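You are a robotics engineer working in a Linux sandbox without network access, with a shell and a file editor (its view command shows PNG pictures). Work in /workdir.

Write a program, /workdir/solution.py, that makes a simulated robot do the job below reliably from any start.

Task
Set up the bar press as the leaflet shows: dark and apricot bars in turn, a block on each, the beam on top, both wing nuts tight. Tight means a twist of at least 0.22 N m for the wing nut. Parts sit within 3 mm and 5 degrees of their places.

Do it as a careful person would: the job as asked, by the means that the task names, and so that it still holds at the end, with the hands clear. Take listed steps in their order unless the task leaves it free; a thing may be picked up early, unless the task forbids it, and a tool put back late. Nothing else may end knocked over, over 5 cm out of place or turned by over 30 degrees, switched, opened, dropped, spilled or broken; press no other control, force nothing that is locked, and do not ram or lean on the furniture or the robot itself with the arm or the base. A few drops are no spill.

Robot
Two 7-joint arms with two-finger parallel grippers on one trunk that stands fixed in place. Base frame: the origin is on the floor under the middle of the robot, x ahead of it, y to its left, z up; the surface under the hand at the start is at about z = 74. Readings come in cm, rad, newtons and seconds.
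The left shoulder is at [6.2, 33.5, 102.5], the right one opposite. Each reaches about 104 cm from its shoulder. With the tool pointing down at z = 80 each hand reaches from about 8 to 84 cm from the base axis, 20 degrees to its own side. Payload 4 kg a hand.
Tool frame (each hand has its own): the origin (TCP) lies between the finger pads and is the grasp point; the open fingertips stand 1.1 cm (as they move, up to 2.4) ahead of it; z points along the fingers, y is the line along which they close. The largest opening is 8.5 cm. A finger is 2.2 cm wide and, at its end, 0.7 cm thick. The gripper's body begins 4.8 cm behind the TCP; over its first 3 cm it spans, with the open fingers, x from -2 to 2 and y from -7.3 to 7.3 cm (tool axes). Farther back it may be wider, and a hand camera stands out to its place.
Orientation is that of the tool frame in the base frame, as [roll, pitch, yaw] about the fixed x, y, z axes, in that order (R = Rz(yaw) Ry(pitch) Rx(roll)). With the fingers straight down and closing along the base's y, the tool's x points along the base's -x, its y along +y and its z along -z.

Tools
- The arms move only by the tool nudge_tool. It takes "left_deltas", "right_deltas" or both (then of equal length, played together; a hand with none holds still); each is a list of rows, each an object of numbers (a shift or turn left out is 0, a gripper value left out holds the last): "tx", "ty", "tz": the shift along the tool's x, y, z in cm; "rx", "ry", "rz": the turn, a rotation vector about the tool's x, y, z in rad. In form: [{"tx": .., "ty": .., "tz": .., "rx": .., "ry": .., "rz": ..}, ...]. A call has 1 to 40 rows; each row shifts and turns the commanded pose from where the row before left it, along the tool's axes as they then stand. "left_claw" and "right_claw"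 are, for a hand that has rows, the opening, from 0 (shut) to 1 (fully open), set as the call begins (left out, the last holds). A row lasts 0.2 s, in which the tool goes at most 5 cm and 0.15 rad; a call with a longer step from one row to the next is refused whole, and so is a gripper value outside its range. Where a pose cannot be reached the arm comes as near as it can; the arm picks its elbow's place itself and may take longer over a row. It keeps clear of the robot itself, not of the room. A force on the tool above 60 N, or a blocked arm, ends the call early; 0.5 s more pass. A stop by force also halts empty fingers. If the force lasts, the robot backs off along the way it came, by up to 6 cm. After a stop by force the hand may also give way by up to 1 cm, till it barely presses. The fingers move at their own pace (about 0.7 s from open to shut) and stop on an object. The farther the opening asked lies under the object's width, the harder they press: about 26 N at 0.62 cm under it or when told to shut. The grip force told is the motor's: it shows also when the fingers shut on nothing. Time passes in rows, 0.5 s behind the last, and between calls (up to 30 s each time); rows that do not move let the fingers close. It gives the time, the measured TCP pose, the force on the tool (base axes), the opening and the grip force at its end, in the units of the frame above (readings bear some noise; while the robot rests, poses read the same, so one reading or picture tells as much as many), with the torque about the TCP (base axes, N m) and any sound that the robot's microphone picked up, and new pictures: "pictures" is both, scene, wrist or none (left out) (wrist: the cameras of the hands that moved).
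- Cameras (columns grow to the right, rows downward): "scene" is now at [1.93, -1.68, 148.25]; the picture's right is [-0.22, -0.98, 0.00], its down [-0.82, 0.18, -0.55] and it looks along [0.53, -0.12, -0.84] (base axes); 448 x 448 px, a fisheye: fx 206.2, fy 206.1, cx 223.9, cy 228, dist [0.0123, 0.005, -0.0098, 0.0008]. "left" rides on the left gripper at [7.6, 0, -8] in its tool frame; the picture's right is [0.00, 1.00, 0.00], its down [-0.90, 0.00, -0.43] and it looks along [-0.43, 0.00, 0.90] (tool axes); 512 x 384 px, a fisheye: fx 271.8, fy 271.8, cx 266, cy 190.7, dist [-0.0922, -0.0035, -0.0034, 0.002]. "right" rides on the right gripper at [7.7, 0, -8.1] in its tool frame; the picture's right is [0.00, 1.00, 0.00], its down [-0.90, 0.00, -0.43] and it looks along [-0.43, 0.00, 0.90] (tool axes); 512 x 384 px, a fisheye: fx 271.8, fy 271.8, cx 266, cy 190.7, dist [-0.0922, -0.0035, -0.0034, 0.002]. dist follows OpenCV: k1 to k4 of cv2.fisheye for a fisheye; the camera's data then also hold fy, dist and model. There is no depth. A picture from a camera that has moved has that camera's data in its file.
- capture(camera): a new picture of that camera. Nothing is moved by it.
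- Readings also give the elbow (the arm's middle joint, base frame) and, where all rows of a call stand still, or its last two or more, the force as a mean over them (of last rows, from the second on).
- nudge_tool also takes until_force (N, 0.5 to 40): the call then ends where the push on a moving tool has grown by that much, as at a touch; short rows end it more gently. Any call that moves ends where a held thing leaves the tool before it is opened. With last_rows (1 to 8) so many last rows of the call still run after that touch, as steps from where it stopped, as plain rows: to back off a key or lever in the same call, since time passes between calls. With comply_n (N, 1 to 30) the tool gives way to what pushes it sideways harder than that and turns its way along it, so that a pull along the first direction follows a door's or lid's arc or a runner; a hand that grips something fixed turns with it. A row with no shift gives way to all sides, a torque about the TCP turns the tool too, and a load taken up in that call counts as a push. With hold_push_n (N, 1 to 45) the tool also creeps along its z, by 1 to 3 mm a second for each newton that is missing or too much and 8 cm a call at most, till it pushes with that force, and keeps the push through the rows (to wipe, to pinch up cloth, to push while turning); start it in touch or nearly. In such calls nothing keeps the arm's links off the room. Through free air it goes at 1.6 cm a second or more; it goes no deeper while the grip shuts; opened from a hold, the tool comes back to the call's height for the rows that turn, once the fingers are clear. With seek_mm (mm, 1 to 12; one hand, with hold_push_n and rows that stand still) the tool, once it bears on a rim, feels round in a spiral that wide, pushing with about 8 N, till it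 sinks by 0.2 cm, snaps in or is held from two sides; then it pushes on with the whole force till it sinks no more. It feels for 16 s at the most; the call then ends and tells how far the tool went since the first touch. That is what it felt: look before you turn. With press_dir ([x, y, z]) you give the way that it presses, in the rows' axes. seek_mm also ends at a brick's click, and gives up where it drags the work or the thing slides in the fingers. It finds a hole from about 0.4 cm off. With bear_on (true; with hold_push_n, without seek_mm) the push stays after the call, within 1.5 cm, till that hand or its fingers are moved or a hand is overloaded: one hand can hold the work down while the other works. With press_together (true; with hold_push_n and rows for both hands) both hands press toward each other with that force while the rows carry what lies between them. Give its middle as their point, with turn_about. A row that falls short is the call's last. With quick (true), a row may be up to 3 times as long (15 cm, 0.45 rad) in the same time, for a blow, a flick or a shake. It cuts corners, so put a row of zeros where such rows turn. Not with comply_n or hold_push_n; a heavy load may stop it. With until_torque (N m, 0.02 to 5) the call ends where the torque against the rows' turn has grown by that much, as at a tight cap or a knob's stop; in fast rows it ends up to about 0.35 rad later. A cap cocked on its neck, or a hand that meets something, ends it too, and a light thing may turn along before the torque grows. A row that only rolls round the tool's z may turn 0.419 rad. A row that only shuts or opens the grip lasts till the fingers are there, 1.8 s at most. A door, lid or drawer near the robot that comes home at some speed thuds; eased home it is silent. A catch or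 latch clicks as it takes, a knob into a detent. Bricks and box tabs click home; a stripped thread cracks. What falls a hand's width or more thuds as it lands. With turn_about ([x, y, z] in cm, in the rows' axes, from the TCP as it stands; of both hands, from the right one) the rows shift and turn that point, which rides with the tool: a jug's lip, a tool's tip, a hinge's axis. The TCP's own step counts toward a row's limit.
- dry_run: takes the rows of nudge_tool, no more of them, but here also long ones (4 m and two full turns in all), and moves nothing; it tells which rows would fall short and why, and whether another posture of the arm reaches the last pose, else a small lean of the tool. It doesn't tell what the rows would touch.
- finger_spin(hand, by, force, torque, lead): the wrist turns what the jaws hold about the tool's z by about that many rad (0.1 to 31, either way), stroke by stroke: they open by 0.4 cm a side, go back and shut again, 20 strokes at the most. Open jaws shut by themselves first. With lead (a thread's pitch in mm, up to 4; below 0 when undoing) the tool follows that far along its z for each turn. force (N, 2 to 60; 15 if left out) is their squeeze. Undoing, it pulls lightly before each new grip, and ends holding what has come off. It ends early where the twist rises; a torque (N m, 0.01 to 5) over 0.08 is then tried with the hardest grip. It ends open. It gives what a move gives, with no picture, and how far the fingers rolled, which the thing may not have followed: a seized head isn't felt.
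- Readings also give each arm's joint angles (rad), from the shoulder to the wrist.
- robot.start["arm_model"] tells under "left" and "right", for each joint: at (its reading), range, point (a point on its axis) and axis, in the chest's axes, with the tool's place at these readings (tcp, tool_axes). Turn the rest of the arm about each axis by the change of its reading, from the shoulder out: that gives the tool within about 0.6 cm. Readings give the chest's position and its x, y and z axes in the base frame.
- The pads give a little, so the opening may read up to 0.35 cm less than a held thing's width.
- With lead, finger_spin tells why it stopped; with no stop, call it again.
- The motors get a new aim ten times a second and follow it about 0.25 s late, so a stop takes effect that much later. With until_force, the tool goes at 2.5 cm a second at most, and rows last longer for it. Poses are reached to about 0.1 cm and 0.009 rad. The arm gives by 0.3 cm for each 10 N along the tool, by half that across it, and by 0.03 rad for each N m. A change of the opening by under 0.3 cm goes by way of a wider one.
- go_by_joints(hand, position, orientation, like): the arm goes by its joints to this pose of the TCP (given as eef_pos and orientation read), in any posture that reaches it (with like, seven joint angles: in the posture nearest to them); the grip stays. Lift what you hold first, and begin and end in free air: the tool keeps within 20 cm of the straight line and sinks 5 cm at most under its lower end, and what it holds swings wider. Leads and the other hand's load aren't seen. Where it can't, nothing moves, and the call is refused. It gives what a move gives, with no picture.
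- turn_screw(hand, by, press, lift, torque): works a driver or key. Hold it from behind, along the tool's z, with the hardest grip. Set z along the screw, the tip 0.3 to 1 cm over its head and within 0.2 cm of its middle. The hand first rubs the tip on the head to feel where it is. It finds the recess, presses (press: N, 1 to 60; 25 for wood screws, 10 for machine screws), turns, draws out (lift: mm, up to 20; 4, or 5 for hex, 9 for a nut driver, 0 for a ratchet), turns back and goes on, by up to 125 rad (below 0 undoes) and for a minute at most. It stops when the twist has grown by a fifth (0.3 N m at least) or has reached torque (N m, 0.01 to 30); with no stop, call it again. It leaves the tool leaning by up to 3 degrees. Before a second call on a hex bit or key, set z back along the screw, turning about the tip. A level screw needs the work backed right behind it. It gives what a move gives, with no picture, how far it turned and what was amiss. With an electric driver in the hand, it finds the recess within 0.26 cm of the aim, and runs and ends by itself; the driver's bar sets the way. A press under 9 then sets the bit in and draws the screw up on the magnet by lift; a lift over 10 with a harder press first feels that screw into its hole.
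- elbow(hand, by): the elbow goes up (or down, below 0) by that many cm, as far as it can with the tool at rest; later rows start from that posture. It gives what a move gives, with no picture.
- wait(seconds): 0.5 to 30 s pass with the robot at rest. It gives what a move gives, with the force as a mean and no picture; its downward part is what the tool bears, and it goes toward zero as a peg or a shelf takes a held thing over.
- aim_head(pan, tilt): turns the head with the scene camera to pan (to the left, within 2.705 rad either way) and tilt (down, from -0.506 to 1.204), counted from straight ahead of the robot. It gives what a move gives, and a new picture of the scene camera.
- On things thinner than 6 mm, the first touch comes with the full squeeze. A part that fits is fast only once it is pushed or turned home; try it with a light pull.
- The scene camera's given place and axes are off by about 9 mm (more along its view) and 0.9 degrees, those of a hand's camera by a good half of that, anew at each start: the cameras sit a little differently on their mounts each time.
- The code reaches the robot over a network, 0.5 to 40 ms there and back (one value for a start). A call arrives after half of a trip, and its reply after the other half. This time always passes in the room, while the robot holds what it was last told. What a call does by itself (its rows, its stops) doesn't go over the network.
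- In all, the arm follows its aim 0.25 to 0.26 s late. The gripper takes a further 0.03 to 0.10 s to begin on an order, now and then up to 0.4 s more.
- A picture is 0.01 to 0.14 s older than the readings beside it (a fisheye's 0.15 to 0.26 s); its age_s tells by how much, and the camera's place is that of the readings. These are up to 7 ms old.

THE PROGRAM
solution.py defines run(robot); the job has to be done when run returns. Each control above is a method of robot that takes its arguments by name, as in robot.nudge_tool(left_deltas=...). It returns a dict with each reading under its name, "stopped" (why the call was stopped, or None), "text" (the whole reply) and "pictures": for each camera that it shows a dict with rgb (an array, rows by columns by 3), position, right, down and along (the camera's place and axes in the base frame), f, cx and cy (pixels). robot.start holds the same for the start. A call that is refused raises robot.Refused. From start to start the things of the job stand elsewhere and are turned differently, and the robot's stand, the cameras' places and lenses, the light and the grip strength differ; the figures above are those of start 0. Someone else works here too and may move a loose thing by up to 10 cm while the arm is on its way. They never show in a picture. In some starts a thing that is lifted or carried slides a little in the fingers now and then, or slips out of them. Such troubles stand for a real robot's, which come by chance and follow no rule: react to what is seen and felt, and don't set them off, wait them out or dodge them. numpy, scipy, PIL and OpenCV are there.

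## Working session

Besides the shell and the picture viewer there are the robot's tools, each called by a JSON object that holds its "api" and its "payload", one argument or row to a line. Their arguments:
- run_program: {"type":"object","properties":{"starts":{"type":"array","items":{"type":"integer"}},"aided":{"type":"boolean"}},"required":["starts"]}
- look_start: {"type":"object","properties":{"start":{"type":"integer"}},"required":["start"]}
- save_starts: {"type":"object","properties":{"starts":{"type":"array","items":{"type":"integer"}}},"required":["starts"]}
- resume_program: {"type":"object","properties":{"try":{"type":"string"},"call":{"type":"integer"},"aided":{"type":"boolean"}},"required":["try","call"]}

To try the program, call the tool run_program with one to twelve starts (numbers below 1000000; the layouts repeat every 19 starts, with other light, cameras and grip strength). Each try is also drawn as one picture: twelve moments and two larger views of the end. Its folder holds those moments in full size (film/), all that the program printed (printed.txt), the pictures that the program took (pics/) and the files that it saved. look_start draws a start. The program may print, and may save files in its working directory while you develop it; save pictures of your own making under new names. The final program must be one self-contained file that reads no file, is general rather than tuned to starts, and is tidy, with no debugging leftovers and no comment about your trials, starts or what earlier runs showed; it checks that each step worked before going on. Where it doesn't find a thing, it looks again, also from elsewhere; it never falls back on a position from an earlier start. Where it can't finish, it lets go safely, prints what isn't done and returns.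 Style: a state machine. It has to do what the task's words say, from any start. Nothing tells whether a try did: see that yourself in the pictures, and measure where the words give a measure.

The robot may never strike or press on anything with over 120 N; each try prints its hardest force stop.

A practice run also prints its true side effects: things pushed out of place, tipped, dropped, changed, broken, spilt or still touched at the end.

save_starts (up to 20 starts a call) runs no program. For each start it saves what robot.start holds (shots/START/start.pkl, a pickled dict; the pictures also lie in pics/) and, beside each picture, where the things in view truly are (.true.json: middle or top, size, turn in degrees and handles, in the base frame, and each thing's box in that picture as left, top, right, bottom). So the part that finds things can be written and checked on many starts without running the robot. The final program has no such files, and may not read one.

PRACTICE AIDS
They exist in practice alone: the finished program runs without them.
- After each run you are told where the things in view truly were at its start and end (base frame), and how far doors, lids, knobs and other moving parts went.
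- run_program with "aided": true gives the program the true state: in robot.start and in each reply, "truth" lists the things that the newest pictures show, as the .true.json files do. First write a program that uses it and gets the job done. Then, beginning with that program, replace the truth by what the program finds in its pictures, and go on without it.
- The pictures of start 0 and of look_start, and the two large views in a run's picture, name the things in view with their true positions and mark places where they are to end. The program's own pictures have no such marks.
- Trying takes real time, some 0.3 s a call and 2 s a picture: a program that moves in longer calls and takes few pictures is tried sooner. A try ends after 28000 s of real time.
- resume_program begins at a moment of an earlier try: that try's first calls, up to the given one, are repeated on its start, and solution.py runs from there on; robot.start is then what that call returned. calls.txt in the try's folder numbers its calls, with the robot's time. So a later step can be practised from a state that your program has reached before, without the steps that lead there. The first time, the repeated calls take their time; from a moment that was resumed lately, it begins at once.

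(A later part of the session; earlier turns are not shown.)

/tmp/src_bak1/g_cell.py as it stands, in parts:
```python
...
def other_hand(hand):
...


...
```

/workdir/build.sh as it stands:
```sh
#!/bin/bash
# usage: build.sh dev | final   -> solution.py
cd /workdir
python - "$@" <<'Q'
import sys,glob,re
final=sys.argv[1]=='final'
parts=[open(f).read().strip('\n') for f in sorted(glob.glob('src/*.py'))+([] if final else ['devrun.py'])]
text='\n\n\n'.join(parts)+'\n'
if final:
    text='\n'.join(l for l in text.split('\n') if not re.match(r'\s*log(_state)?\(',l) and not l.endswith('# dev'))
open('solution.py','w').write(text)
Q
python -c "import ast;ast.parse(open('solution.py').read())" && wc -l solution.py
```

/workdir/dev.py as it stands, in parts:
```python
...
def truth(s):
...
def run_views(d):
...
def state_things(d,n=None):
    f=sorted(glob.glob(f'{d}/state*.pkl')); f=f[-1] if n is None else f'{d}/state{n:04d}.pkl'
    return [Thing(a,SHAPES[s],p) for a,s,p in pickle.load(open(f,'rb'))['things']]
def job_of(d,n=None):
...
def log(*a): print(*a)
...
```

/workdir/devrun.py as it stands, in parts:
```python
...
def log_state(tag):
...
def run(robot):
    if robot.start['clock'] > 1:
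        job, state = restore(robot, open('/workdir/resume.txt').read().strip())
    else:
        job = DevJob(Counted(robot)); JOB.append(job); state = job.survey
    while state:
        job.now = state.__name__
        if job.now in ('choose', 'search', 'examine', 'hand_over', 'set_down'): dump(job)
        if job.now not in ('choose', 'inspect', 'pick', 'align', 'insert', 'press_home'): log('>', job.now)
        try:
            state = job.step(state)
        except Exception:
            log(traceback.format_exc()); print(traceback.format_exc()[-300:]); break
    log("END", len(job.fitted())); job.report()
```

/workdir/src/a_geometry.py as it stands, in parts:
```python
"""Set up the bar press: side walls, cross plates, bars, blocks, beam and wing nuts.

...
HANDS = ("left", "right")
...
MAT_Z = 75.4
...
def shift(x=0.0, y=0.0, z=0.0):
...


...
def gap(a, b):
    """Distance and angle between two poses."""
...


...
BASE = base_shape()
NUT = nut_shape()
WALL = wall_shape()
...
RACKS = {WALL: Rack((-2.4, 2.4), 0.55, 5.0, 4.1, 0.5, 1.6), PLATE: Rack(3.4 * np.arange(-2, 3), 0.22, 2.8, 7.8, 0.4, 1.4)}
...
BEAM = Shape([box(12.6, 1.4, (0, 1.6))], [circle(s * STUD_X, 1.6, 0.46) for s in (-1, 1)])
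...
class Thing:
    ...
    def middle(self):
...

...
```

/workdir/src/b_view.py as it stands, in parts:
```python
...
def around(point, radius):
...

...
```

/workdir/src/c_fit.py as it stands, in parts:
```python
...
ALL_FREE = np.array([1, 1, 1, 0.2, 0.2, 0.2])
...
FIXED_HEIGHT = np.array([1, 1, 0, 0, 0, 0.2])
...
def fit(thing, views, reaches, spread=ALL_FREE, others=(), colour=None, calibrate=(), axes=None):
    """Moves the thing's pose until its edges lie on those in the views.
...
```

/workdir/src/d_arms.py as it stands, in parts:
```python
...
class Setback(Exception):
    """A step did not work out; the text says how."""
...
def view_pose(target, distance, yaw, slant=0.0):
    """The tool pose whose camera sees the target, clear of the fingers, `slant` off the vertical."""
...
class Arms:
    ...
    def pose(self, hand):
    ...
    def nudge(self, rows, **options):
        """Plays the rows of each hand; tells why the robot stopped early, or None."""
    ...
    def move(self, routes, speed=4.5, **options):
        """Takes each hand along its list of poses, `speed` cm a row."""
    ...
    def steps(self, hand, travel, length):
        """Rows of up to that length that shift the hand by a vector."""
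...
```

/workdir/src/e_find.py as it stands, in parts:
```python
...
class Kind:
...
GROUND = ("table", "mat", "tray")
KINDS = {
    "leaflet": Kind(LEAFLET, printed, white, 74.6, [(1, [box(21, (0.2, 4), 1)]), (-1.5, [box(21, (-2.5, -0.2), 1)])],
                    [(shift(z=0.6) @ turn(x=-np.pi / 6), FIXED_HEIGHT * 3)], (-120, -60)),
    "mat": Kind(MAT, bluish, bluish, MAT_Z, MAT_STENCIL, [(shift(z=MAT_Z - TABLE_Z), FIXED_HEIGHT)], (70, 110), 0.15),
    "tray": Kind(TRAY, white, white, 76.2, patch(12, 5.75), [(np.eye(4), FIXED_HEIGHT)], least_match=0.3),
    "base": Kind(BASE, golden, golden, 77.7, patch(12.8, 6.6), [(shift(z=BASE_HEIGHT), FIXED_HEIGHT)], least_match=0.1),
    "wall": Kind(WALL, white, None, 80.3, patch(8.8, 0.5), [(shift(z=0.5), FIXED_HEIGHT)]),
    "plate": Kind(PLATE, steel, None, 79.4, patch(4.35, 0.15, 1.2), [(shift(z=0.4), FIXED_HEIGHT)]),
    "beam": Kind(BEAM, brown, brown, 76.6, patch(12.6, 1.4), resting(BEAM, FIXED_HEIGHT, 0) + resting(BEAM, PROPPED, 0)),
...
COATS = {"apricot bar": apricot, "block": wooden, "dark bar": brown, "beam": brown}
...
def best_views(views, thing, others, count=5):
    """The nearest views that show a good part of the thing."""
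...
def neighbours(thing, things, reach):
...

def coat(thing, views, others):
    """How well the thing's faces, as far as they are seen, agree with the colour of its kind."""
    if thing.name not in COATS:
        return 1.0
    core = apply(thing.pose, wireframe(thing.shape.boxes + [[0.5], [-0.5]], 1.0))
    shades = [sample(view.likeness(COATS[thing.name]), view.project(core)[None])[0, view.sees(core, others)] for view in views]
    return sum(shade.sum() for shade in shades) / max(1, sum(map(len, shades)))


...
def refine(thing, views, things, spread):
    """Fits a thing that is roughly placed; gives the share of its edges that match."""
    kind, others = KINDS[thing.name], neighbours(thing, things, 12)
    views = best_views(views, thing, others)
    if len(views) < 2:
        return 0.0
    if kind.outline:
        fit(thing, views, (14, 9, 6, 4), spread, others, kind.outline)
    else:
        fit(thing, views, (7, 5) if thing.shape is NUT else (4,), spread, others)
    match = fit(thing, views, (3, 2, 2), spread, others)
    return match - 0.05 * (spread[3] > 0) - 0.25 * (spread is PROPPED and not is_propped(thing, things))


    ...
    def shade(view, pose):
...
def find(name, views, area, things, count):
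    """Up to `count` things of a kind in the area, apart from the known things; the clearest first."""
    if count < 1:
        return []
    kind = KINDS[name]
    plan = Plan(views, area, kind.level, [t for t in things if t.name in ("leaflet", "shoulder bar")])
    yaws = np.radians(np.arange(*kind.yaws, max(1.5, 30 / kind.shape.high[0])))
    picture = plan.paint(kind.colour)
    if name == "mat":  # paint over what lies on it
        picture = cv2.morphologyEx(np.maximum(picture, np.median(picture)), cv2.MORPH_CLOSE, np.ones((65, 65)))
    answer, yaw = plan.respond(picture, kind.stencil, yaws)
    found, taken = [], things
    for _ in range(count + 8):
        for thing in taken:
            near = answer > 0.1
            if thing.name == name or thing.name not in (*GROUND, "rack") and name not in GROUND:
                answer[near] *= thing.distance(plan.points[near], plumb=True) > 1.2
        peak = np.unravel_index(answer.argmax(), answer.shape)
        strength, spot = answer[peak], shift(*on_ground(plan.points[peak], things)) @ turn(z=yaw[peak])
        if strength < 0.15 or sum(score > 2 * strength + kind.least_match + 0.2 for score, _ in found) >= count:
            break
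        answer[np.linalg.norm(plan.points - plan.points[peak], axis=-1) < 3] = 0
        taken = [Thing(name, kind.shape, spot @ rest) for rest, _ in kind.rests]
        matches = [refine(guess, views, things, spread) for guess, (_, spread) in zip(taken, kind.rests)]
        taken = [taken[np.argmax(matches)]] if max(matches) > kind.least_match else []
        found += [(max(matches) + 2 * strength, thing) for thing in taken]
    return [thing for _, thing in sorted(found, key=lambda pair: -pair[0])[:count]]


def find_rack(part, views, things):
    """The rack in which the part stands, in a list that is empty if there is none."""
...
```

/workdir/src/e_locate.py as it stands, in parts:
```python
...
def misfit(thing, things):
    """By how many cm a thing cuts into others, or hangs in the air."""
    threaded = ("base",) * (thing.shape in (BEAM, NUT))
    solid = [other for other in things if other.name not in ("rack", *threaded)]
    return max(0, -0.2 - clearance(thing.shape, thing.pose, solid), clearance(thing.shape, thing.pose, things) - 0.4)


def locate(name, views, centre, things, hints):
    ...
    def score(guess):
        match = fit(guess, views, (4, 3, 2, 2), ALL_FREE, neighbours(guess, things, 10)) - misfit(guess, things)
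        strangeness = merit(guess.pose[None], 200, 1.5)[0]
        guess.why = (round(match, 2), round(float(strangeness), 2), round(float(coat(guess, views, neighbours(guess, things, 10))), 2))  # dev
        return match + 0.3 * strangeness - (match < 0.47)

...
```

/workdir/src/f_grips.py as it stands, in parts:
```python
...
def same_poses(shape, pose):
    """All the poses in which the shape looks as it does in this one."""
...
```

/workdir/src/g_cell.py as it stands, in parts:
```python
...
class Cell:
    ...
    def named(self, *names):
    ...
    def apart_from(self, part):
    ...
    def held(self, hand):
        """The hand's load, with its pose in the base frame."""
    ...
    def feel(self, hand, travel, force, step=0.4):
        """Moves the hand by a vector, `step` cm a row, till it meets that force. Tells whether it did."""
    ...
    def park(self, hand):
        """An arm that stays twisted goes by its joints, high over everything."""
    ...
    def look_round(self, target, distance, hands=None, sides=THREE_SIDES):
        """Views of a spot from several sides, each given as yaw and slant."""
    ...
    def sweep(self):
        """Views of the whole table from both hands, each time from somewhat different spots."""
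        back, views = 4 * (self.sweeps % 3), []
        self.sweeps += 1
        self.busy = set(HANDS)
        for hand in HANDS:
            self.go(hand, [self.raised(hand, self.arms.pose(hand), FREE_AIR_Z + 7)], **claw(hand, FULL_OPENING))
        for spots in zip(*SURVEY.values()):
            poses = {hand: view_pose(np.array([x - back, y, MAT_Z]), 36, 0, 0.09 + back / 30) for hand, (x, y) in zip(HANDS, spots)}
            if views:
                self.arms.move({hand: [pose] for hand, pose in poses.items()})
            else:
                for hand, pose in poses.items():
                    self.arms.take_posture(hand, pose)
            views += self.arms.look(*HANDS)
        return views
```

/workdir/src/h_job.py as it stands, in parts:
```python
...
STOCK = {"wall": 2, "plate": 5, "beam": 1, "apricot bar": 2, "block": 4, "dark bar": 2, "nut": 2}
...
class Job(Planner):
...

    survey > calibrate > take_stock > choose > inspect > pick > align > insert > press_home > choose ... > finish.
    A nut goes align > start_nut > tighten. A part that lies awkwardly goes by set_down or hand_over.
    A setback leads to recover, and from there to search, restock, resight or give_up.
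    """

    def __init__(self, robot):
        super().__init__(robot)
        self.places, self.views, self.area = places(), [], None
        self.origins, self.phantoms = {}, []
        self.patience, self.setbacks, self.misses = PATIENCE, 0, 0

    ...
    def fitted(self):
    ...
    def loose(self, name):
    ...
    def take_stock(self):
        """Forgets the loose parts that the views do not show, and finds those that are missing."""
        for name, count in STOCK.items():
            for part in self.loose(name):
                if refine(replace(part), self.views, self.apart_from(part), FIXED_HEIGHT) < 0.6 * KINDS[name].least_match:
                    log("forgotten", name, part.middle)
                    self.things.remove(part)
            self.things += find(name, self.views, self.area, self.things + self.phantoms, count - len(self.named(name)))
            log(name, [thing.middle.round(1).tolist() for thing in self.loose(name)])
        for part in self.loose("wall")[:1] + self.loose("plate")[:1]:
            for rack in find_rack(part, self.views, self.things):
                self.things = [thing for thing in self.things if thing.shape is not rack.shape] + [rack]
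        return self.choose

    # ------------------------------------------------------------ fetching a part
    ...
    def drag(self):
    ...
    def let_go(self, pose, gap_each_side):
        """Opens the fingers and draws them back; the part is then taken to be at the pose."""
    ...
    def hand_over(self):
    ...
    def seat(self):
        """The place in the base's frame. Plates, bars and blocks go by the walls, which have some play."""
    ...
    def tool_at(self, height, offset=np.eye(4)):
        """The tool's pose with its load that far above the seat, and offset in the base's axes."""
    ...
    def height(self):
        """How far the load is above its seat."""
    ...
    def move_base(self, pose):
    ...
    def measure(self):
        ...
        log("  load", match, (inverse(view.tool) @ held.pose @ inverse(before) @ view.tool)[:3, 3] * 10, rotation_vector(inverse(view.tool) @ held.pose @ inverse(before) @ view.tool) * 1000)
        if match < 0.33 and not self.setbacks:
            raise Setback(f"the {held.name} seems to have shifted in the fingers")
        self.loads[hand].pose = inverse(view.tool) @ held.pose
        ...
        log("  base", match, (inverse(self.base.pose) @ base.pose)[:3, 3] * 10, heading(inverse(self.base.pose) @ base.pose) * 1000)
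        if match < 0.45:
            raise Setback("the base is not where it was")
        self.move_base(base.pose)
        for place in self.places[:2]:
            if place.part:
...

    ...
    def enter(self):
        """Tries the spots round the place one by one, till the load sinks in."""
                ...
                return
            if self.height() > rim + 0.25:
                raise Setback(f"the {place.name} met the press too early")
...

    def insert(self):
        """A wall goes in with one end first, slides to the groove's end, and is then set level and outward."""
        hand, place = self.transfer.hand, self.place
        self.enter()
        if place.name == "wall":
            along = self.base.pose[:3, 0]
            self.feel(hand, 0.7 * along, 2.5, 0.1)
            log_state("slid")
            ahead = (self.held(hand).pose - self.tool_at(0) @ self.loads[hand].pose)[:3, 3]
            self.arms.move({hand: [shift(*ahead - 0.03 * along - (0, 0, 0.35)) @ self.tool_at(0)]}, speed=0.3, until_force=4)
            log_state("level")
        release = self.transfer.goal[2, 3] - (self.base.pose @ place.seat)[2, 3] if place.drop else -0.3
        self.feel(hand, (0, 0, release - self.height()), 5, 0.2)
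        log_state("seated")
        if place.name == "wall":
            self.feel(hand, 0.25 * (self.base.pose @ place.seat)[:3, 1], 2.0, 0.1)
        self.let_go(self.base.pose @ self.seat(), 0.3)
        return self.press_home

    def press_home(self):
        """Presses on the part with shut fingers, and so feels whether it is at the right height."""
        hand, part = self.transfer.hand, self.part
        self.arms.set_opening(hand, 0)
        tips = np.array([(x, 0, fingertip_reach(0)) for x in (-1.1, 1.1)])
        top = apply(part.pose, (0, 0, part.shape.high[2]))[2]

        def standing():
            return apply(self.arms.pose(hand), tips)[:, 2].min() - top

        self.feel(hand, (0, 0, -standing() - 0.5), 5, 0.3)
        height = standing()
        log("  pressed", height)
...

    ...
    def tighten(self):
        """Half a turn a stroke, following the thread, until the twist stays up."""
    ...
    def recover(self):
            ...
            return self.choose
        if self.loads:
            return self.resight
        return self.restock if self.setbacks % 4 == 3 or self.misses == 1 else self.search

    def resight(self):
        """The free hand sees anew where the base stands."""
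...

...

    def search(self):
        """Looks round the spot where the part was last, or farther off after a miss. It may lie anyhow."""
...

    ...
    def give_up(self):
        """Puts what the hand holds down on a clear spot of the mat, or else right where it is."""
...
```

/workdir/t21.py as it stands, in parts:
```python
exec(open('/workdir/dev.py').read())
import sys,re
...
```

```bash
cd /workdir; grep -h "SETBACK" runs/03[0-3]_start*/log.txt | sed 's/^\[[^]]*\] //' | sort | uniq -c | sort -rn | head -30; grep -l "wall is not seated" runs/0[23]*/log.txt; for f in $(grep -l "wall is not seated" runs/03*/log.txt); do echo $f; grep -B9 "wall is not seated" $f | cut -c1-170 | head -24; done
```

```text
     17 SETBACK search there is no way to take the nut
     11 SETBACK search there is no way to take the wall
     10 SETBACK search there is no way to take the plate
      8 SETBACK search no wall is to be seen
      6 SETBACK pick the nut is not between the fingers
      5 SETBACK pick the apricot bar is not between the fingers
      5 SETBACK inspect there is no way to take the nut
      3 SETBACK start_nut the nut seems to have shifted in the fingers
      3 SETBACK search no dark bar is to be seen
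      3 SETBACK pick the block is not where it was
      3 SETBACK inspect there is no way to take the wall
      3 SETBACK inspect there is no way to take the plate
      3 SETBACK inspect there is no way to take the dark bar
      3 SETBACK align the left arm did not get where it should
      2 SETBACK search this takes too many tries
      2 SETBACK search the left arm was stopped in row 4 (left hand): the arm was blocked (upper arm on something outside); the commanded pose is now the measured one
      2 SETBACK search the left arm was stopped in row 2 (left hand): the arm was blocked (upper arm on something outside); the commanded pose is now the measured one
      2 SETBACK press_home the wall is not seated
      2 SETBACK pick the block has slipped out of the fingers
      2 SETBACK inspect the apricot bar is not where it was
      2 SETBACK insert the base is not where it was
      2 SETBACK align the right arm was stopped in row 7 (right hand): the held thing left the tool; the commanded pose is now the measured one
      2 SETBACK align the plate has slipped out of the fingers
      2 SETBACK align the nut has slipped out of the fingers
      2 SETBACK align the dark bar has slipped out of the fingers
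      2 SETBACK align the block has slipped out of the fingers
      2 SETBACK align the apricot bar has slipped out of the fingers
      1 SETBACK search there is no way to take the apricot bar
      1 SETBACK search the left arm was stopped in row 3 (left hand): the arm was blocked (upper arm on something outside); the commanded pose is now the measured one
      1 SETBACK search the left arm was stopped in row 19 (left hand): the arm was blocked (upper arm on something outside); the commanded pose is now the measured one
runs/030_start21/log.txt
runs/031_start19/log.txt
runs/030_start21/log.txt
[133s #53] INJECT s
[145s #58]   load 0.622 [ 0.01  0.35 -0.  ] [-0.   -0.    2.15]
[145s #58]   base 1.0 [ 0.   -0.04 -0.  ] -1.252
[149s #62]   settled (0, 0) [-2.84 -0.16 16.99] [ 3. 49. -1.] [ 0.1 -1.  -1.1] False 0.99
[151s #63]   entered [-2.75 -0.29 10.49] [ 4. 51.  0.] [-0.3  0.2 -1.3] True 0.99
[153s #64]   slid [ 4.56 -0.68 11.68] [ 2. 47. -1.] [-0.3  0.1  1. ] False 0.99
[155s #65]   level [ 4.34 -0.23  7.43] [-3.  4. -3.] [0.8 1.4 0.9] False 0.99
[156s #66]   seated [ 3.64 -0.23  6.74] [-3. -0. -2.] [-0.7  0.2 -0.2] True 0.99
[162s #71]   pressed 0.454
[162s #71] SETBACK press_home the wall is not seated
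runs/031_start19/log.txt
[131s #52]   closed [0.06 0.17 0.07] [ 0.  -0.6 -0.4] 0.99 26.2
[143s #58]   load 0.671 [ 0.02  0.37 -0.  ] [0.   0.02 2.41]
[143s #58]   base 0.873 [-0.08 -0.4  -0.  ] -1.329
[146s #61]   settled (0, 0) [-2.87  0.07 16.98] [-0. 51. -1.] [ 0.5  0.1 -0.2] False 0.99
[147s #62]   entered [-3.39  0.37  9.08] [-0. 51. -1.] [ 0.21 -0.4  -1.2 ] False 0.99
[149s #63]   slid [1.61 0.16 9.42] [ 0. 49. -1.] [-0.79 -0.1  -1.01] True 0.99
[151s #64]   level [0.51 0.41 7.42] [ 1. 13.  4.] [ 0.98 -0.5   2.31] False 0.99
[153s #65]   seated [0.59 0.31 3.92] [ 1. 14.  2.] [-0.4  0.3  0.6] True 0.99
[159s #70]   pressed 0.366
[159s #70] SETBACK press_home the wall is not seated
```

```bash
cd /workdir; grep -h -A1 " level " runs/03[01]_start*/log.txt | grep -v '^--' | cut -c1-110 | paste - - | sed 's/  */ /g' | cut -c1-190 | head -40
```

```text
[155s #65] level [ 4.34 -0.23 7.43] [-3. 4. -3.] [0.8 1.4 0.9] False 0.99	[156s #66] seated [ 3.64 -0.23 6.74] [-3. -0. -2.] [-0.7 0.2 -0.2] True 0.99
[258s #110] level [0.08 0.24 5. ] [-1. 1. -2.] [-0.7 -0.4 -1.5] False 1.01	[259s #111] seated [ 0.07 -0.05 -0.6 ] [-1. 3. -0.] [-0.7 0.39 3.9 ] False 1.01
[215s #95] level [ 0.46 -0.49 6.66] [ 4. 24. 1.] [-0.23 2.4 -0. ] True 1.02	[216s #96] seated [ 0.51 -1.06 3.06] [ 1. 25. 5.] [-0.57 4.79 1.5 ] True 1.02
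[151s #64] level [0.51 0.41 7.42] [ 1. 13. 4.] [ 0.98 -0.5 2.31] False 0.99	[153s #65] seated [0.59 0.31 3.92] [ 1. 14. 2.] [-0.4 0.3 0.6] True 0.99
[250s #110] level [1.1 0.7 4.15] [ 5. 8. -2.] [ 0.2 -0.2 0.1] False 1.02	[251s #111] seated [1.4 0.8 0.24] [ 3. -1. -2.] [-1.14 -0.99 3.79] False 1.02
[381s #180] level [1.22 0.1 5.3 ] [-2. 1. -2.] [ 0.02 -0.3 -1.9 ] False 0.99	[383s #181] seated [ 1.47 -0.12 0. ] [-4. 1. -2.] [-0.13 -0.1 2.7 ] False 0.99
[152s #66] level [ 0.29 -0.1 5.85] [-6. -5. -1.] [ 0.3 0.2 -1.1] False 1.01	[154s #67] seated [ 0.13 -0.04 0.15] [-5. 2. -1.] [ 0.4 -0.4 -0.3] True 1.01
[203s #97] level [-0.3 -0.1 5.25] [-5. -4. -1.] [ 0.1 -1.6 -0.5] False 1.01	[205s #98] seated [-1.31 -0.19 -0.05] [-1. -2. -2.] [ 1.2 -0.3 0.4] True 1.01
[156s #68] level [0.8 0.03 4.82] [-2. -2. 1.] [-1.4 1. 0.3] False 0.99	[158s #69] seated [0.8 0.18 0.03] [-1. 2. 1.] [-0.1 -1. -0.8] True 0.99
[400s #214] level [-0.03 -0.23 5.09] [2. 3. 0.] [ 0.2 -0.6 0.1] False 0.98	[401s #215] seated [-0.17 -0.64 0.1 ] [-0. 0. -0.] [-0.1 0.6 0.5] True 0.98
[233s #98] level [-0.15 -0.58 5.31] [-4. 2. 1.] [ 0.8 2.4 -0.1] False 1.01	[234s #99] seated [-1. -0.47 -0.09] [-6. 5. 1.] [-0.2 1.2 0.3] True 1.01
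[351s #160] level [ 0.82 -0.4 4.39] [ 2. -3. 0.] [-1.6 0.7 -0.3] False 0.98	[353s #161] seated [ 1. -0.43 0.29] [-1. -1. 0.] [-0.8 1. 3.2] False 0.98
[150s #65] level [1.62 0.25 5.78] [ 6. -2. -3.] [ 1.02 0.78 -0.3 ] False 0.99	[152s #66] seated [1.27 0.11 0.38] [ 5. -3. -4.] [-0.69 0.61 -0.2 ] True 0.99
[204s #99] level [-1.29 -0.57 6.13] [-0. -2. 0.] [ 0.7 -0.21 -0.4 ] False 1.01	[206s #100] seated [-1.64 -0.35 -0.17] [-0. -5. -2.] [0.22 1. 0.2 ] True 1.01
[155s #67] level [ 2.34 -1. 7.29] [ 3. 0. -3.] [ 0.17 0.59 -1.1 ] False 1.01	[157s #68] seated [ 1.64 -0.92 -0.92] [ 3. 2. -4.] [-0.4 0.14 1. ] True 1.01
[211s #101] level [ 1.23 -0.26 5.55] [-2. -2. -0.] [-1.11 -0.09 -0.41] False 1.0	[212s #102] seated [ 1.05 0.07 -1.25] [-2. -2. -0.] [-0.19 0.22 1. ] False 1.0
[152s #65] level [ 1.24 -0.24 5.62] [ 6. -4. -2.] [-1.8 2.3 0.21] False 0.98	[153s #66] seated [ 1.03 -0.03 0.22] [ 4. -2. -2.] [-0.4 0.2 -0.5] True 0.98
[208s #101] level [ 0.37 -0.18 5.17] [-3. -2. 1.] [-1.3 -2.7 -0.01] False 0.97	[210s #102] seated [ 0.31 -0.21 -0.23] [-4. 1. 1.] [-1.49 -2.61 1.8 ] False 0.97
[330s #140] level [ 0.53 -0.31 5.1 ] [-0. -2. 0.] [-0.8 0.29 -0.5 ] False 1.01	[332s #141] seated [ 0.78 -0.3 0.5 ] [-2. 3. 0.] [-0.61 0.59 0.5 ] True 1.01
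[386s #172] level [-0.66 -0.03 5.94] [-6. 4. 1.] [ 0.13 -2.4 0.4 ] False 0.98	[388s #173] seated [-0.56 0.07 0.04] [-0. 0. 1.] [ 0.11 -0.4 -0.4 ] True 0.98
```

```bash
cd /workdir; cp -r src /tmp/src_bak6; python - <<'Q'
import re
def sub(f,a,b):
    s=open(f).read(); assert s.count(a)==1,(f,a,s.count(a)); open(f,'w').write(s.replace(a,b))
F='src/e_find.py'
sub(F,'''def coat(thing, views, others):
    """How well the thing's faces, as far as they are seen, agree with the colour of its kind."""
    if thing.name not in COATS:
        return 1.0
''','''def off_colour(thing, views, others):
    """How far the thing's faces, as they are seen, fall short of the colour of its kind."""
    if thing.name not in COATS:
        return 0.0
''')
sub(F,'''    return sum(shade.sum() for shade in shades) / max(1, sum(map(len, shades)))
''','''    return 2 * max(0, 0.45 - sum(shade.sum() for shade in shades) / max(1, sum(map(len, shades))))
''')
sub(F,'''    match = fit(thing, views, (3, 2, 2), spread, others)
    return match''','''    match = fit(thing, views, (3, 2, 2), spread, others) - off_colour(thing, views, others)
    return match''')
sub(F,'''            if thing.name == name or thing.name not in (*GROUND, "rack") and name not in GROUND:
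''','''            if thing.name == name or not {thing.name, name} & set(GROUND) and thing.shape is not RACKS.get(kind.shape):
''')
F='src/e_locate.py'
sub(F,'''    threaded = ("base",) * (thing.shape in (BEAM, NUT))
    solid = [other for other in things if other.name not in ("rack", *threaded)]
''','''    holder = BASE if thing.shape in (BEAM, NUT) else RACKS.get(thing.shape)
    solid = [other for other in things if other.shape is not holder]
''')
sub(F,'''        match = fit(guess, views, (4, 3, 2, 2), ALL_FREE, neighbours(guess, things, 10)) - misfit(guess, things)
''','''        others = neighbours(guess, things, 10)
        match = fit(guess, views, (4, 3, 2, 2), ALL_FREE, others) - misfit(guess, things) - off_colour(guess, views, others)
''')
sub(F,"round(float(coat(guess, views, neighbours(guess, things, 10))), 2))","round(float(off_colour(guess, views, others)), 2))")
F='src/g_cell.py'
sub(F,"back, views = 4 * (self.sweeps % 3), []","aside, views = (0, 6, -6)[self.sweeps % 3], []")
sub(F,"view_pose(np.array([x - back, y, MAT_Z]), 36, 0, 0.09 + back / 30)","view_pose(np.array([x, y + aside, MAT_Z]), 36, 0, 0.09)")
F='src/h_job.py'
sub(F,'''    A nut goes align > start_nut > tighten. A part that lies awkwardly goes by set_down or hand_over.
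    A setback leads to recover, and from there to search, restock, resight or give_up.
''','''    A nut goes align > start_nut > tighten. A part that lies awkwardly goes by set_down, hand_over or drag.
    A setback leads to recover, and from there to search, restock, examine, resight or give_up.
''')
sub(F,'''            for part in self.loose(name):
                if refine(replace(part), self.views, self.apart_from(part), FIXED_HEIGHT) < 0.6 * KINDS[name].least_match:
                    log("forgotten", name, part.middle)
                    self.things.remove(part)
''','''            for part in filter(self.is_gone, self.loose(name)):
                log("forgotten", name, part.middle)
                self.things.remove(part)
''')
sub(F,'''        for part in self.loose("wall")[:1] + self.loose("plate")[:1]:
            for rack in find_rack(part, self.views, self.things):
                self.things = [thing for thing in self.things if thing.shape is not rack.shape] + [rack]
        return self.choose
''','''            for part in self.loose(name)[:1] if KINDS[name].shape in RACKS else []:
                for rack in find_rack(part, self.views, self.things):
                    self.things = [thing for thing in self.things if thing.shape is not rack.shape] + [rack]
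        return self.choose

    def is_gone(self, part):
        others = self.apart_from(part)
        in_view = len(best_views(self.views, part, neighbours(part, others, 12))) > 1
        return in_view and refine(replace(part), self.views, others, FIXED_HEIGHT) < 0.6 * KINDS[part.name].least_match
''')
sub(F,'''        if match < 0.33 and not self.setbacks:
''','''        if match < 0.33 and not self.setbacks and held.shape is not NUT:
''')
sub(F,'''        if match < 0.45:
            raise Setback("the base is not where it was")
''','''        if match < 0.45:
            self.base_in_doubt = True
            raise Setback("the base is not where it was")
''')
sub(F,"self.origins, self.phantoms = {}, []","self.origins, self.phantoms, self.base_in_doubt = {}, [], False")
sub(F,"if self.height() > rim + 0.25:","if self.height() > rim + 0.2:")
s=open(F).read()
a=s.index('    def insert(self):'); b=s.index('    def press_home(self):')
s=s[:a]+'''    def insert(self):
        place = self.place
        self.enter()
        if place.name == "wall":
            self.lower_wall()
        else:
            self.lower(self.transfer.goal[2, 3] - (self.base.pose @ place.seat)[2, 3] if place.drop else -0.3)
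        self.let_go(self.base.pose @ self.seat(), 0.3)
        return self.press_home

    def lower(self, height):
        self.feel(self.transfer.hand, (0, 0, height - self.height()), 5, 0.2)
        log_state("seated")

    def lower_wall(self):
        """With one end in the groove, the wall slides to the groove's end, and is then set level, down and outward."""
        hand = self.transfer.hand
        for _ in range(3):
            self.feel(hand, 0.7 * self.base.pose[:3, 0], 2.5, 0.1)
            log_state("slid")
            ahead = (self.held(hand).pose - self.tool_at(0) @ self.loads[hand].pose)[:3, 3]
            self.arms.move({hand: [shift(*ahead - (0, 0, 0.35)) @ self.tool_at(0)]}, speed=0.3, until_force=4)
            log_state("level")
            self.lower(-0.3)
            if self.height() < 0.2:
                self.feel(hand, 0.25 * (self.base.pose @ self.place.seat)[:3, 1], 2.0, 0.1)
                return
            self.arms.nudge({hand: self.arms.steps(hand, (0, 0, 0.25), 0.25)})
        raise Setback("the wall does not go down into its groove")

'''+s[b:]
open(F,'w').write(s)
sub(F,'''        if self.loads:
            return self.resight
''','''        if self.loads:
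            return self.resight if self.base_in_doubt or self.setbacks % 3 == 2 else self.examine
''')
s=open(F).read()
a=s.index('    def resight(self):'); b=s.index('    def search(self):')
s=s[:a]+'''    def sight_base(self, views):
        """Moves the base, with all that is fitted, to where the views show it."""
        guesses = [replace(self.base)] + find("base", views, around(self.base.middle, 26), self.named("mat"), 1)
        matches = [refine(guess, views, self.fitted(), FIXED_HEIGHT) for guess in guesses]
        log("sight base", matches, [guess.middle - self.base.middle for guess in guesses])
        if max(matches) > 0.5:
            poses = same_poses(BASE, guesses[np.argmax(matches)].pose)
            self.move_base(min(poses, key=lambda pose: gap(pose, self.base.pose)[1]))
        self.base_in_doubt = False

    def resight(self):
        """The free hand sees anew where the base stands."""
        self.sight_base(self.look_round(self.base.pose[:3, 3], 27, [other_hand(self.transfer.hand)]))
        return self.examine

    def restock(self):
        for hand in HANDS:
            self.park(hand)
        self.views = self.sweep()
        self.sight_base(self.views)
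        return self.take_stock

'''+s[b:]
open(F,'w').write(s)
Q
cat > t22.py <<'Q'
# replay survey+calibrate+take_stock offline on stored runs, compare with truth
exec(open('/workdir/dev.py').read())
import sys,io,contextlib,re
TN={'wall':'side wall','plate':'cross plate','apricot bar':'bar','dark bar':'bar','block':'block'}
def replay(d):
    s=int(d.split('start')[1]); f=sorted(glob.glob(d+'/state*.pkl'))[0]; n=int(f[-8:-4])
    job=job_of(d,n); old=list(job.things); V=run_views(d); job.views=[V[k] for k in V if k<=n]
    job.things=[t for t in job.things if t.name in ('table','shoulder bar','base','leaflet','mat','tray')]
    t0=time.time()
    with contextlib.redirect_stdout(io.StringIO()): job.take_stock()
    T=truth(s); msg=[]
    for t in job.things:
        if t.name in STOCK or t.name=='rack':
            do=min([np.linalg.norm(t.middle-o.middle) for o in old if o.name==t.name]+[99])
            dt=min(np.linalg.norm(t.middle[:2]-np.array(x['centre'][:2])) for x in T)
            if do>0.2 or (dt>0.6 and t.name not in ('beam','nut','rack')): msg.append((t.name,t.middle.round(1).tolist(),round(do,1),round(dt,1)))
    miss={k:c-len(job.named(k)) for k,c in {**STOCK,'rack':2}.items() if c!=len(job.named(k))}
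    print(d[5:],f'{time.time()-t0:.0f}s',miss,msg,flush=True)
for d in sys.argv[1:]: replay(d)
Q
ls -d runs/03[0-3]_start* runs/028_start* | wc -l
(python t22.py runs/031_start* runs/033_start* > /tmp/a.txt 2>&1 &); timeout 560 python t22.py runs/030_start* runs/032_start*; sleep 5; cat /tmp/a.txt
```

```text
25
030_start21 41s {} [('rack', [63.8, 36.0, 76.2], np.float64(2.4), np.float64(2.4)), ('rack', [47.8, 33.5, 76.1], np.float64(0.6), np.float64(0.0))]
030_start24 50s {} [('rack', [50.2, 26.2, 76.2], np.float64(2.4), np.float64(2.4)), ('rack', [34.1, 24.0, 76.1], np.float64(0.6), np.float64(0.1))]
030_start25 44s {} [('rack', [53.5, 27.5, 76.2], np.float64(2.4), np.float64(2.4)), ('rack', [37.4, 25.2, 76.1], np.float64(0.6), np.float64(0.0))]
031_start19 51s {} []
031_start22 47s {} []Traceback (most recent call last):
  File "/workdir/t22.py", line 19, in <module>
    for d in sys.argv[1:]: replay(d)
                           ~~~~~~^^^
  File "/workdir/t22.py", line 6, in replay
    s=int(d.split('start')[1]); f=sorted(glob.glob(d+'/state*.pkl'))[0]; n=int(f[-8:-4])
                                  ~~~~~~~~~~~~~~~~~~~~~~~~~~~~~~~~~~^^^
IndexError: list index out of range
```

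```bash
cd /workdir; ls -d runs/03[1-3]_start* runs/028_start* runs/029_start*| xargs -n1 basename | tr '\n' ' '; for d in runs/028_start* runs/029_start* runs/033*; do echo -n "$(ls $d/state*.pkl 2>/dev/null | wc -l) "; done; echo; timeout 500 python t22.py runs/028_start{2,5,11,13,15,17}; cat /tmp/a.txt
```

```text
028_start11 028_start13 028_start15 028_start17 028_start2 028_start5 029_start13 029_start15 029_start16 029_start17 029_start18 029_start2 029_start5 029_start6 031_start19 031_start22 031_start27 031_start28 031_start29 031_start31 031_start32 031_start44 032_start10 032_start12 032_start29 032_start31 033_start10 033_start12 033_start29 033_start31 2 20 20 20 19 19 6 5 0 5 5 4 3 2 1 1 1 1 
028_start2 33s {} [('rack', [63.8, 36.0, 76.2], np.float64(2.4), np.float64(2.4)), ('rack', [47.8, 33.5, 76.1], np.float64(0.6), np.float64(0.0))]
028_start5 33s {} [('rack', [50.2, 26.1, 76.2], np.float64(2.4), np.float64(2.4)), ('rack', [34.1, 24.1, 76.1], np.float64(0.6), np.float64(0.0))]
028_start11 32s {} [('rack', [68.9, 26.6, 76.2], np.float64(2.4), np.float64(2.4)), ('rack', [52.9, 24.0, 76.1], np.float64(0.6), np.float64(0.1))]
028_start13 36s {} [('rack', [63.8, 26.0, 76.2], np.float64(2.4), np.float64(2.4)), ('rack', [47.8, 23.5, 76.1], np.float64(0.6), np.float64(0.0))]
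028_start15 41s {} [('rack', [53.8, 21.0, 76.2], np.float64(2.4), np.float64(2.4)), ('rack', [37.7, 18.5, 76.1], np.float64(0.6), np.float64(0.1))]
028_start17 42s {'plate': 1} [('rack', [53.6, 27.1, 76.2], np.float64(2.4), np.float64(2.4)), ('rack', [37.6, 24.5, 76.1], np.float64(0.6), np.float64(0.0))]
031_start19 51s {} []
031_start22 47s {} []
031_start27 43s {'plate': 1} []
031_start28 31s {} [('dark bar', [56.8, -43.9, 75.6], np.float64(18.1), np.float64(0.1))]
031_start29 32s {} []
031_start31 30s {} [('nut', [57.8, -44.5, 74.9], np.float64(0.9), np.float64(8.3))]
031_start32 34s {} []
031_start44 38s {} []
033_start10 38s {'plate': 1} []
```

```bash
cd /workdir; for d in 028_start17 031_start27 033_start10; do grep -m2 "\] plate \[" runs/$d/log.txt; done; cat > t23.py <<'Q'
exec(open('/workdir/dev.py').read())
import sys
for d in sys.argv[1:]:
    d='runs/'+d; s=int(d.split('start')[1]); f=sorted(glob.glob(d+'/state*.pkl'))[0]; n=int(f[-8:-4])
    job=job_of(d,n); V=run_views(d); job.views=[V[k] for k in V if k<=n]
    things=[t for t in job.things if t.name in ('table','shoulder bar','base','leaflet','mat','tray','wall') or t.shape is RACKS[WALL]]
    print(d,[t['centre'] for t in truth(s) if 'plate' in t['name'] and 'rack' not in t['name']])
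    r0=refine
    def refine(th,*a):
        p=th.middle.round(1); m=r0(th,*a); print('  ',p,th.middle.round(1),round(m,2)); return m
    print([t.middle.round(1).tolist() for t in find('plate',job.views,job.area,things,5)])
    refine=r0
Q
python t23.py 028_start17 031_start27 033_start10; tail -3 /tmp/a.txt
```

```text
[79s #40] plate [[37.6, 24.3, 77.6], [44.4, 24.5, 77.6], [41.0, 24.5, 77.6], [30.8, 24.4, 77.6]]
[78s #40] plate [[32.8, 28.4, 77.6], [36.2, 28.5, 77.6], [39.6, 28.6, 77.6], [26.0, 28.5, 77.6]]
[74s #39] plate [[37.3, 27.7, 77.6], [40.8, 27.8, 77.6], [44.1, 28.0, 77.6], [30.5, 27.7, 77.6]]
runs/028_start17 [[30.8, 24.4, 77.6], [34.2, 24.5, 77.6], [37.6, 24.5, 77.6], [41.0, 24.5, 77.6], [44.4, 24.6, 77.6]]
   [37.6 24.6 77.6] [37.6 24.3 77.6] 0.64
   [34.1 24.4 77.6] [34.1 24.4 77.6] 0.38
   [44.4 24.4 77.6] [44.4 24.5 77.6] 0.72
   [40.9 24.4 77.6] [41.  24.5 77.6] 0.7
   [30.9 24.4 77.6] [30.8 24.4 77.6] 0.64
   [34.1 27.4 77.6] [34.  27.6 77.6] 0.21
   [34.4 21.1 77.6] [34.2 21.1 77.6] 0.29
   [24.6 -0.4 77.6] [24.5 -0.4 77.6] 0.09
   [32.9 17.4 77.6] [32.7 17.5 77.6] 0.21
   [48.4 25.4 77.6] [48.3 25.3 77.6] 0.15
   [28.4 27.1 77.6] [28.  27.2 77.6] 0.13
   [27.1 23.9 77.6] [26.5 24.  77.6] 0.17
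   [26.6 -7.4 77.6] [26.6 -7.5 77.6] 0.08
[[37.6, 24.3, 77.6], [44.4, 24.5, 77.6], [41.0, 24.5, 77.6], [30.8, 24.4, 77.6]]
runs/031_start27 [[26.0, 28.5, 77.6], [29.4, 28.5, 77.6], [32.8, 28.5, 77.6], [36.2, 28.5, 77.6], [39.6, 28.5, 77.6]]
   [32.9 28.4 77.6] [32.8 28.4 77.6] 0.65
   [36.1 28.4 77.6] [36.2 28.5 77.6] 0.58
   [29.4 28.4 77.6] [29.4 28.5 77.6] 0.44
   [39.6 28.4 77.6] [39.6 28.6 77.6] 0.72
   [25.9 28.4 77.6] [26.  28.5 77.6] 0.47
   [29.4 31.4 77.6] [29.3 31.9 77.6] 0.25
   [23.9 31.1 77.6] [24.  31.3 77.6] 0.14
   [29.4 25.4 77.6] [29.4 25.3 77.6] 0.29
   [24.4 25.4 77.6] [24.2 25.2 77.6] 0.17
   [ 45.4 -23.1  78. ] [ 45.4 -23.1  78. ] 0.25
   [23.9 34.4 77.6] [24.  34.7 77.6] 0.13
   [41.6 31.4 77.6] [41.9 31.7 77.6] 0.23
   [ 52.4 -23.4  78. ] [ 52.6 -23.4  78. ] 0.18
[[32.8, 28.4, 77.6], [36.2, 28.5, 77.6], [39.6, 28.6, 77.6], [26.0, 28.5, 77.6]]
runs/033_start10 [[30.6, 27.7, 77.6], [34.0, 27.7, 77.6], [37.3, 27.8, 77.6], [40.7, 27.9, 77.6], [44.1, 28.0, 77.6]]
   [37.4 27.6 77.6] [37.3 27.7 77.6] 0.68
   [33.9 27.6 77.6] [33.9 27.7 77.6] 0.43
   [40.9 27.9 77.6] [40.8 27.8 77.6] 0.58
   [44.1 27.9 77.6] [44.1 28.  77.6] 0.57
   [33.9 30.6 77.6] [33.8 30.2 77.6] 0.25
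   [30.6 27.1 77.6] [30.5 27.7 77.6] 0.5
   [34.1 24.6 77.6] [34.1 24.5 77.6] 0.24
   [23.4 -0.4 76.2] [23.5 -0.8 76.2] 0.16
   [ 67.6 -14.1  76.2] [ 67.7 -13.7  76.2] 0.32
   [22.1 -4.6 76.2] [22.2 -4.4 76.2] 0.11
   [67.9 14.9 76.2] [67.6 14.6 76.2] 0.14
   [36.4 21.4 77.6] [36.2 21.3 77.6] 0.18
   [40.1 33.4 77.6] [40.3 33.6 77.6] 0.17
[[37.3, 27.7, 77.6], [40.8, 27.8, 77.6], [44.1, 28.0, 77.6], [30.5, 27.7, 77.6]]
031_start44 38s {} []
033_start10 38s {'plate': 1} []
033_start12 35s {} []
```

```bash
cd /workdir; sed -i 's/\[(shift(z=0.4), FIXED_HEIGHT)\]),/[(shift(z=0.4), FIXED_HEIGHT)], least_match=0.33),/' src/e_find.py; grep -n '"plate": Kind' src/e_find.py; (python t21.py apricot,dark,block,beam runs/../031_start28 2>&1 | cut -c1-260 > /tmp/b.txt &) ; timeout 570 python t21.py apricot,dark,block,beam 030_start21 030_start24 030_start25 031_start19 031_start22 031_start27 031_start29 031_start32 2>&1 | grep -v '^  plan' | cut -c1-230
```

```text
53:    "plate": Kind(PLATE, steel, None, 79.4, patch(4.35, 0.15, 1.2), [(shift(z=0.4), FIXED_HEIGHT)], least_match=0.33),
030_start24 62 old (10, 1.95, 0.96, 3.27, [51.8, 4.0, 76.1])   locate beam 2 [(5, 1.94, 0.97, 3.23, 0.0, [51.8, 4.0, 76.1]), (3, 1.94, 0.97, 3.23, 0.0, [51.8, 4.0, 76.1]), (1, 1.93, 0.97, 3.23, 0.0, [51.8, 4.0, 76.1])]
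031_start19 511 old (3, 1.58, 0.8, 2.6, [35.1, -23.2, 77.3])   locate block 1 [(6, 1.58, 0.8, 2.6, 0.0, [35.1, -23.2, 77.3]), (4, 1.58, 0.8, 2.6, 0.0, [35.1, -23.2, 77.3]), (3, 1.57, 0.8, 2.59, 0.0, [35.1, -23.2, 77.3])]
031_start19 618 old (1, 1.71, 0.81, 2.98, [40.3, -41.6, 77.3])   locate block 1 [(2, 1.71, 0.81, 2.98, 0.0, [40.3, -41.6, 77.3]), (3, 1.71, 0.81, 2.98, 0.0, [40.3, -41.6, 77.3]), (4, 1.7, 0.81, 2.98, 0.0, [40.3, -41.6, 77.3])]
031_start19 647 old (1, 1.52, 0.75, 2.54, [35.7, -37.1, 76.9])   locate block 1 [(6, 1.51, 0.75, 2.53, 0.0, [35.7, -37.1, 76.9]), (3, 1.51, 0.75, 2.53, 0.0, [35.7, -37.1, 76.9]), (10, 1.51, 0.76, 2.52, 0.0, [35.7, -37.1, 76.9])]
031_start19 729 old (0, 1.7, 0.8, 2.99, [55.6, -51.3, 75.6])   locate block 1 [(0, 1.7, 0.81, 2.99, 0.0, [55.6, -51.3, 75.6]), (9, 1.7, 0.8, 3.0, 0.0, [55.6, -51.3, 75.6]), (10, 1.7, 0.8, 2.99, 0.0, [55.6, -51.3, 75.6])]
031_start29 506 old (0, 1.7, 0.83, 2.88, [29.6, -26.9, 77.2])   locate block 1 [(0, 1.7, 0.83, 2.88, 0.0, [29.6, -26.9, 77.2]), (8, 1.7, 0.84, 2.86, 0.0, [29.6, -26.9, 77.2]), (3, 1.7, 0.84, 2.87, 0.0, [29.6, -26.9, 77.2])]
031_start29 514 old (0, 1.7, 0.83, 2.88, [29.6, -26.9, 77.2])   locate block 1 [(0, 1.7, 0.83, 2.88, 0.0, [29.6, -26.9, 77.2]), (8, 1.7, 0.84, 2.86, 0.0, [29.6, -26.9, 77.2]), (3, 1.7, 0.84, 2.87, 0.0, [29.6, -26.9, 77.2])]
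031_start29 519 old (0, 1.7, 0.83, 2.88, [29.6, -26.9, 77.2])   locate block 1 [(0, 1.7, 0.83, 2.88, 0.0, [29.6, -26.9, 77.2]), (8, 1.7, 0.84, 2.86, 0.0, [29.6, -26.9, 77.2]), (3, 1.7, 0.84, 2.87, 0.0, [29.6, -26.9, 77.2])]
031_start29 584 old (7, 1.71, 0.86, 2.82, [36.9, -33.1, 77.2])   locate block 1 [(10, 1.71, 0.86, 2.82, 0.0, [36.9, -33.1, 77.2]), (7, 1.7, 0.86, 2.79, 0.0, [36.9, -33.1, 77.2]), (0, 1.7, 0.86, 2.79, 0.0, [36.9, -33.1, 77.2])]
031_start32 292 old (0, 1.08, 0.83, 0.82, [56.7, 6.5, 78.8])   locate dark bar 2 [(0, 1.08, 0.83, 0.82, 0.0, [56.7, 6.5, 78.8]), (4, 0.9, 0.56, 1.13, 0.0, [56.5, 6.8, 80.4]), (10, 0.87, 0.52, 1.15, 0.0, [57.1, 6.8, 80.6])]
031_start32 339 old (6, 1.38, 0.86, 1.72, [60.5, -15.2, 77.5])   locate apricot bar 3 [(11, 1.38, 0.86, 1.73, 0.0, [60.5, -15.2, 77.5]), (7, 1.38, 0.86, 1.72, 0.0, [60.5, -15.2, 77.5]), (2, 1.38, 0.86, 1.72, 0.0, [60.5, -15.2, 77.
031_start32 405 old (0, 0.82, 0.61, 0.71, [56.7, -0.8, 78.7])   locate dark bar 1 [(0, 0.82, 0.61, 0.71, 0.0, [56.7, -0.8, 78.7]), (7, -0.35, 0.43, 0.75, 0.0, [56.6, 6.6, 80.4]), (1, -0.35, 0.42, 0.75, 0.0, [56.6, 6.6, 80.4])]
031_start32 454 old (1, 1.64, 0.83, 2.72, [40.4, 36.5, 76.4])   locate apricot bar 1 [(8, 1.64, 0.83, 2.72, 0.0, [40.4, 36.5, 76.4]), (9, 1.64, 0.83, 2.72, 0.0, [40.4, 36.5, 76.4]), (4, 1.64, 0.83, 2.72, 0.0, [40.4, 36.5, 76.4])]
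031_start32 518 old (6, 1.19, 0.72, 1.56, [56.9, 6.7, 82.1])   locate block 4 [(10, 1.18, 0.72, 1.56, 0.0, [56.9, 6.7, 82.1]), (5, 1.18, 0.71, 1.56, 0.0, [56.9, 6.7, 82.1]), (4, 1.18, 0.71, 1.56, 0.0, [56.9, 6.7, 82.1])]
031_start32 604 old (5, 1.66, 0.82, 2.81, [44.3, -17.1, 77.2])   locate block 1 [(8, 1.65, 0.82, 2.79, 0.0, [44.3, -17.1, 77.2]), (4, 1.65, 0.82, 2.79, 0.0, [44.3, -17.1, 77.2]), (10, 1.65, 0.82, 2.79, 0.0, [44.3, -17.1, 77.2])]
```

```bash
cd /workdir; sleep 20; cat /tmp/b.txt | grep -v '^  plan' | cut -c1-200; pgrep -f t21.py
```

```text
Traceback (most recent call last):
  File "/workdir/t21.py", line 15, in <module>
    for a,b,line in searches(d):
                    ~~~~~~~~^^^
  File "/workdir/t21.py", line 4, in searches
    L=open(d+'/log.txt').read().split('\n'); out=[]
      ~~~~^^^^^^^^^^^^^^
FileNotFoundError: [Errno 2] No such file or directory: 'runs/runs/../031_start28/log.txt'
```

```bash
cd /workdir; python - <<'Q'
s=open('devrun.py').read()
s=s.replace("    while state:\n        job.now","    while state and job.arms.reading['clock'] < 2500:\n        job.now")
open('devrun.py','w').write(s)
Q
cat scen.json; ./build.sh dev; (python t21.py apricot,dark,block,beam 031_start28 2>&1 | cut -c1-260 > /tmp/b.txt &)
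```

```text
{}
2220 solution.py
```

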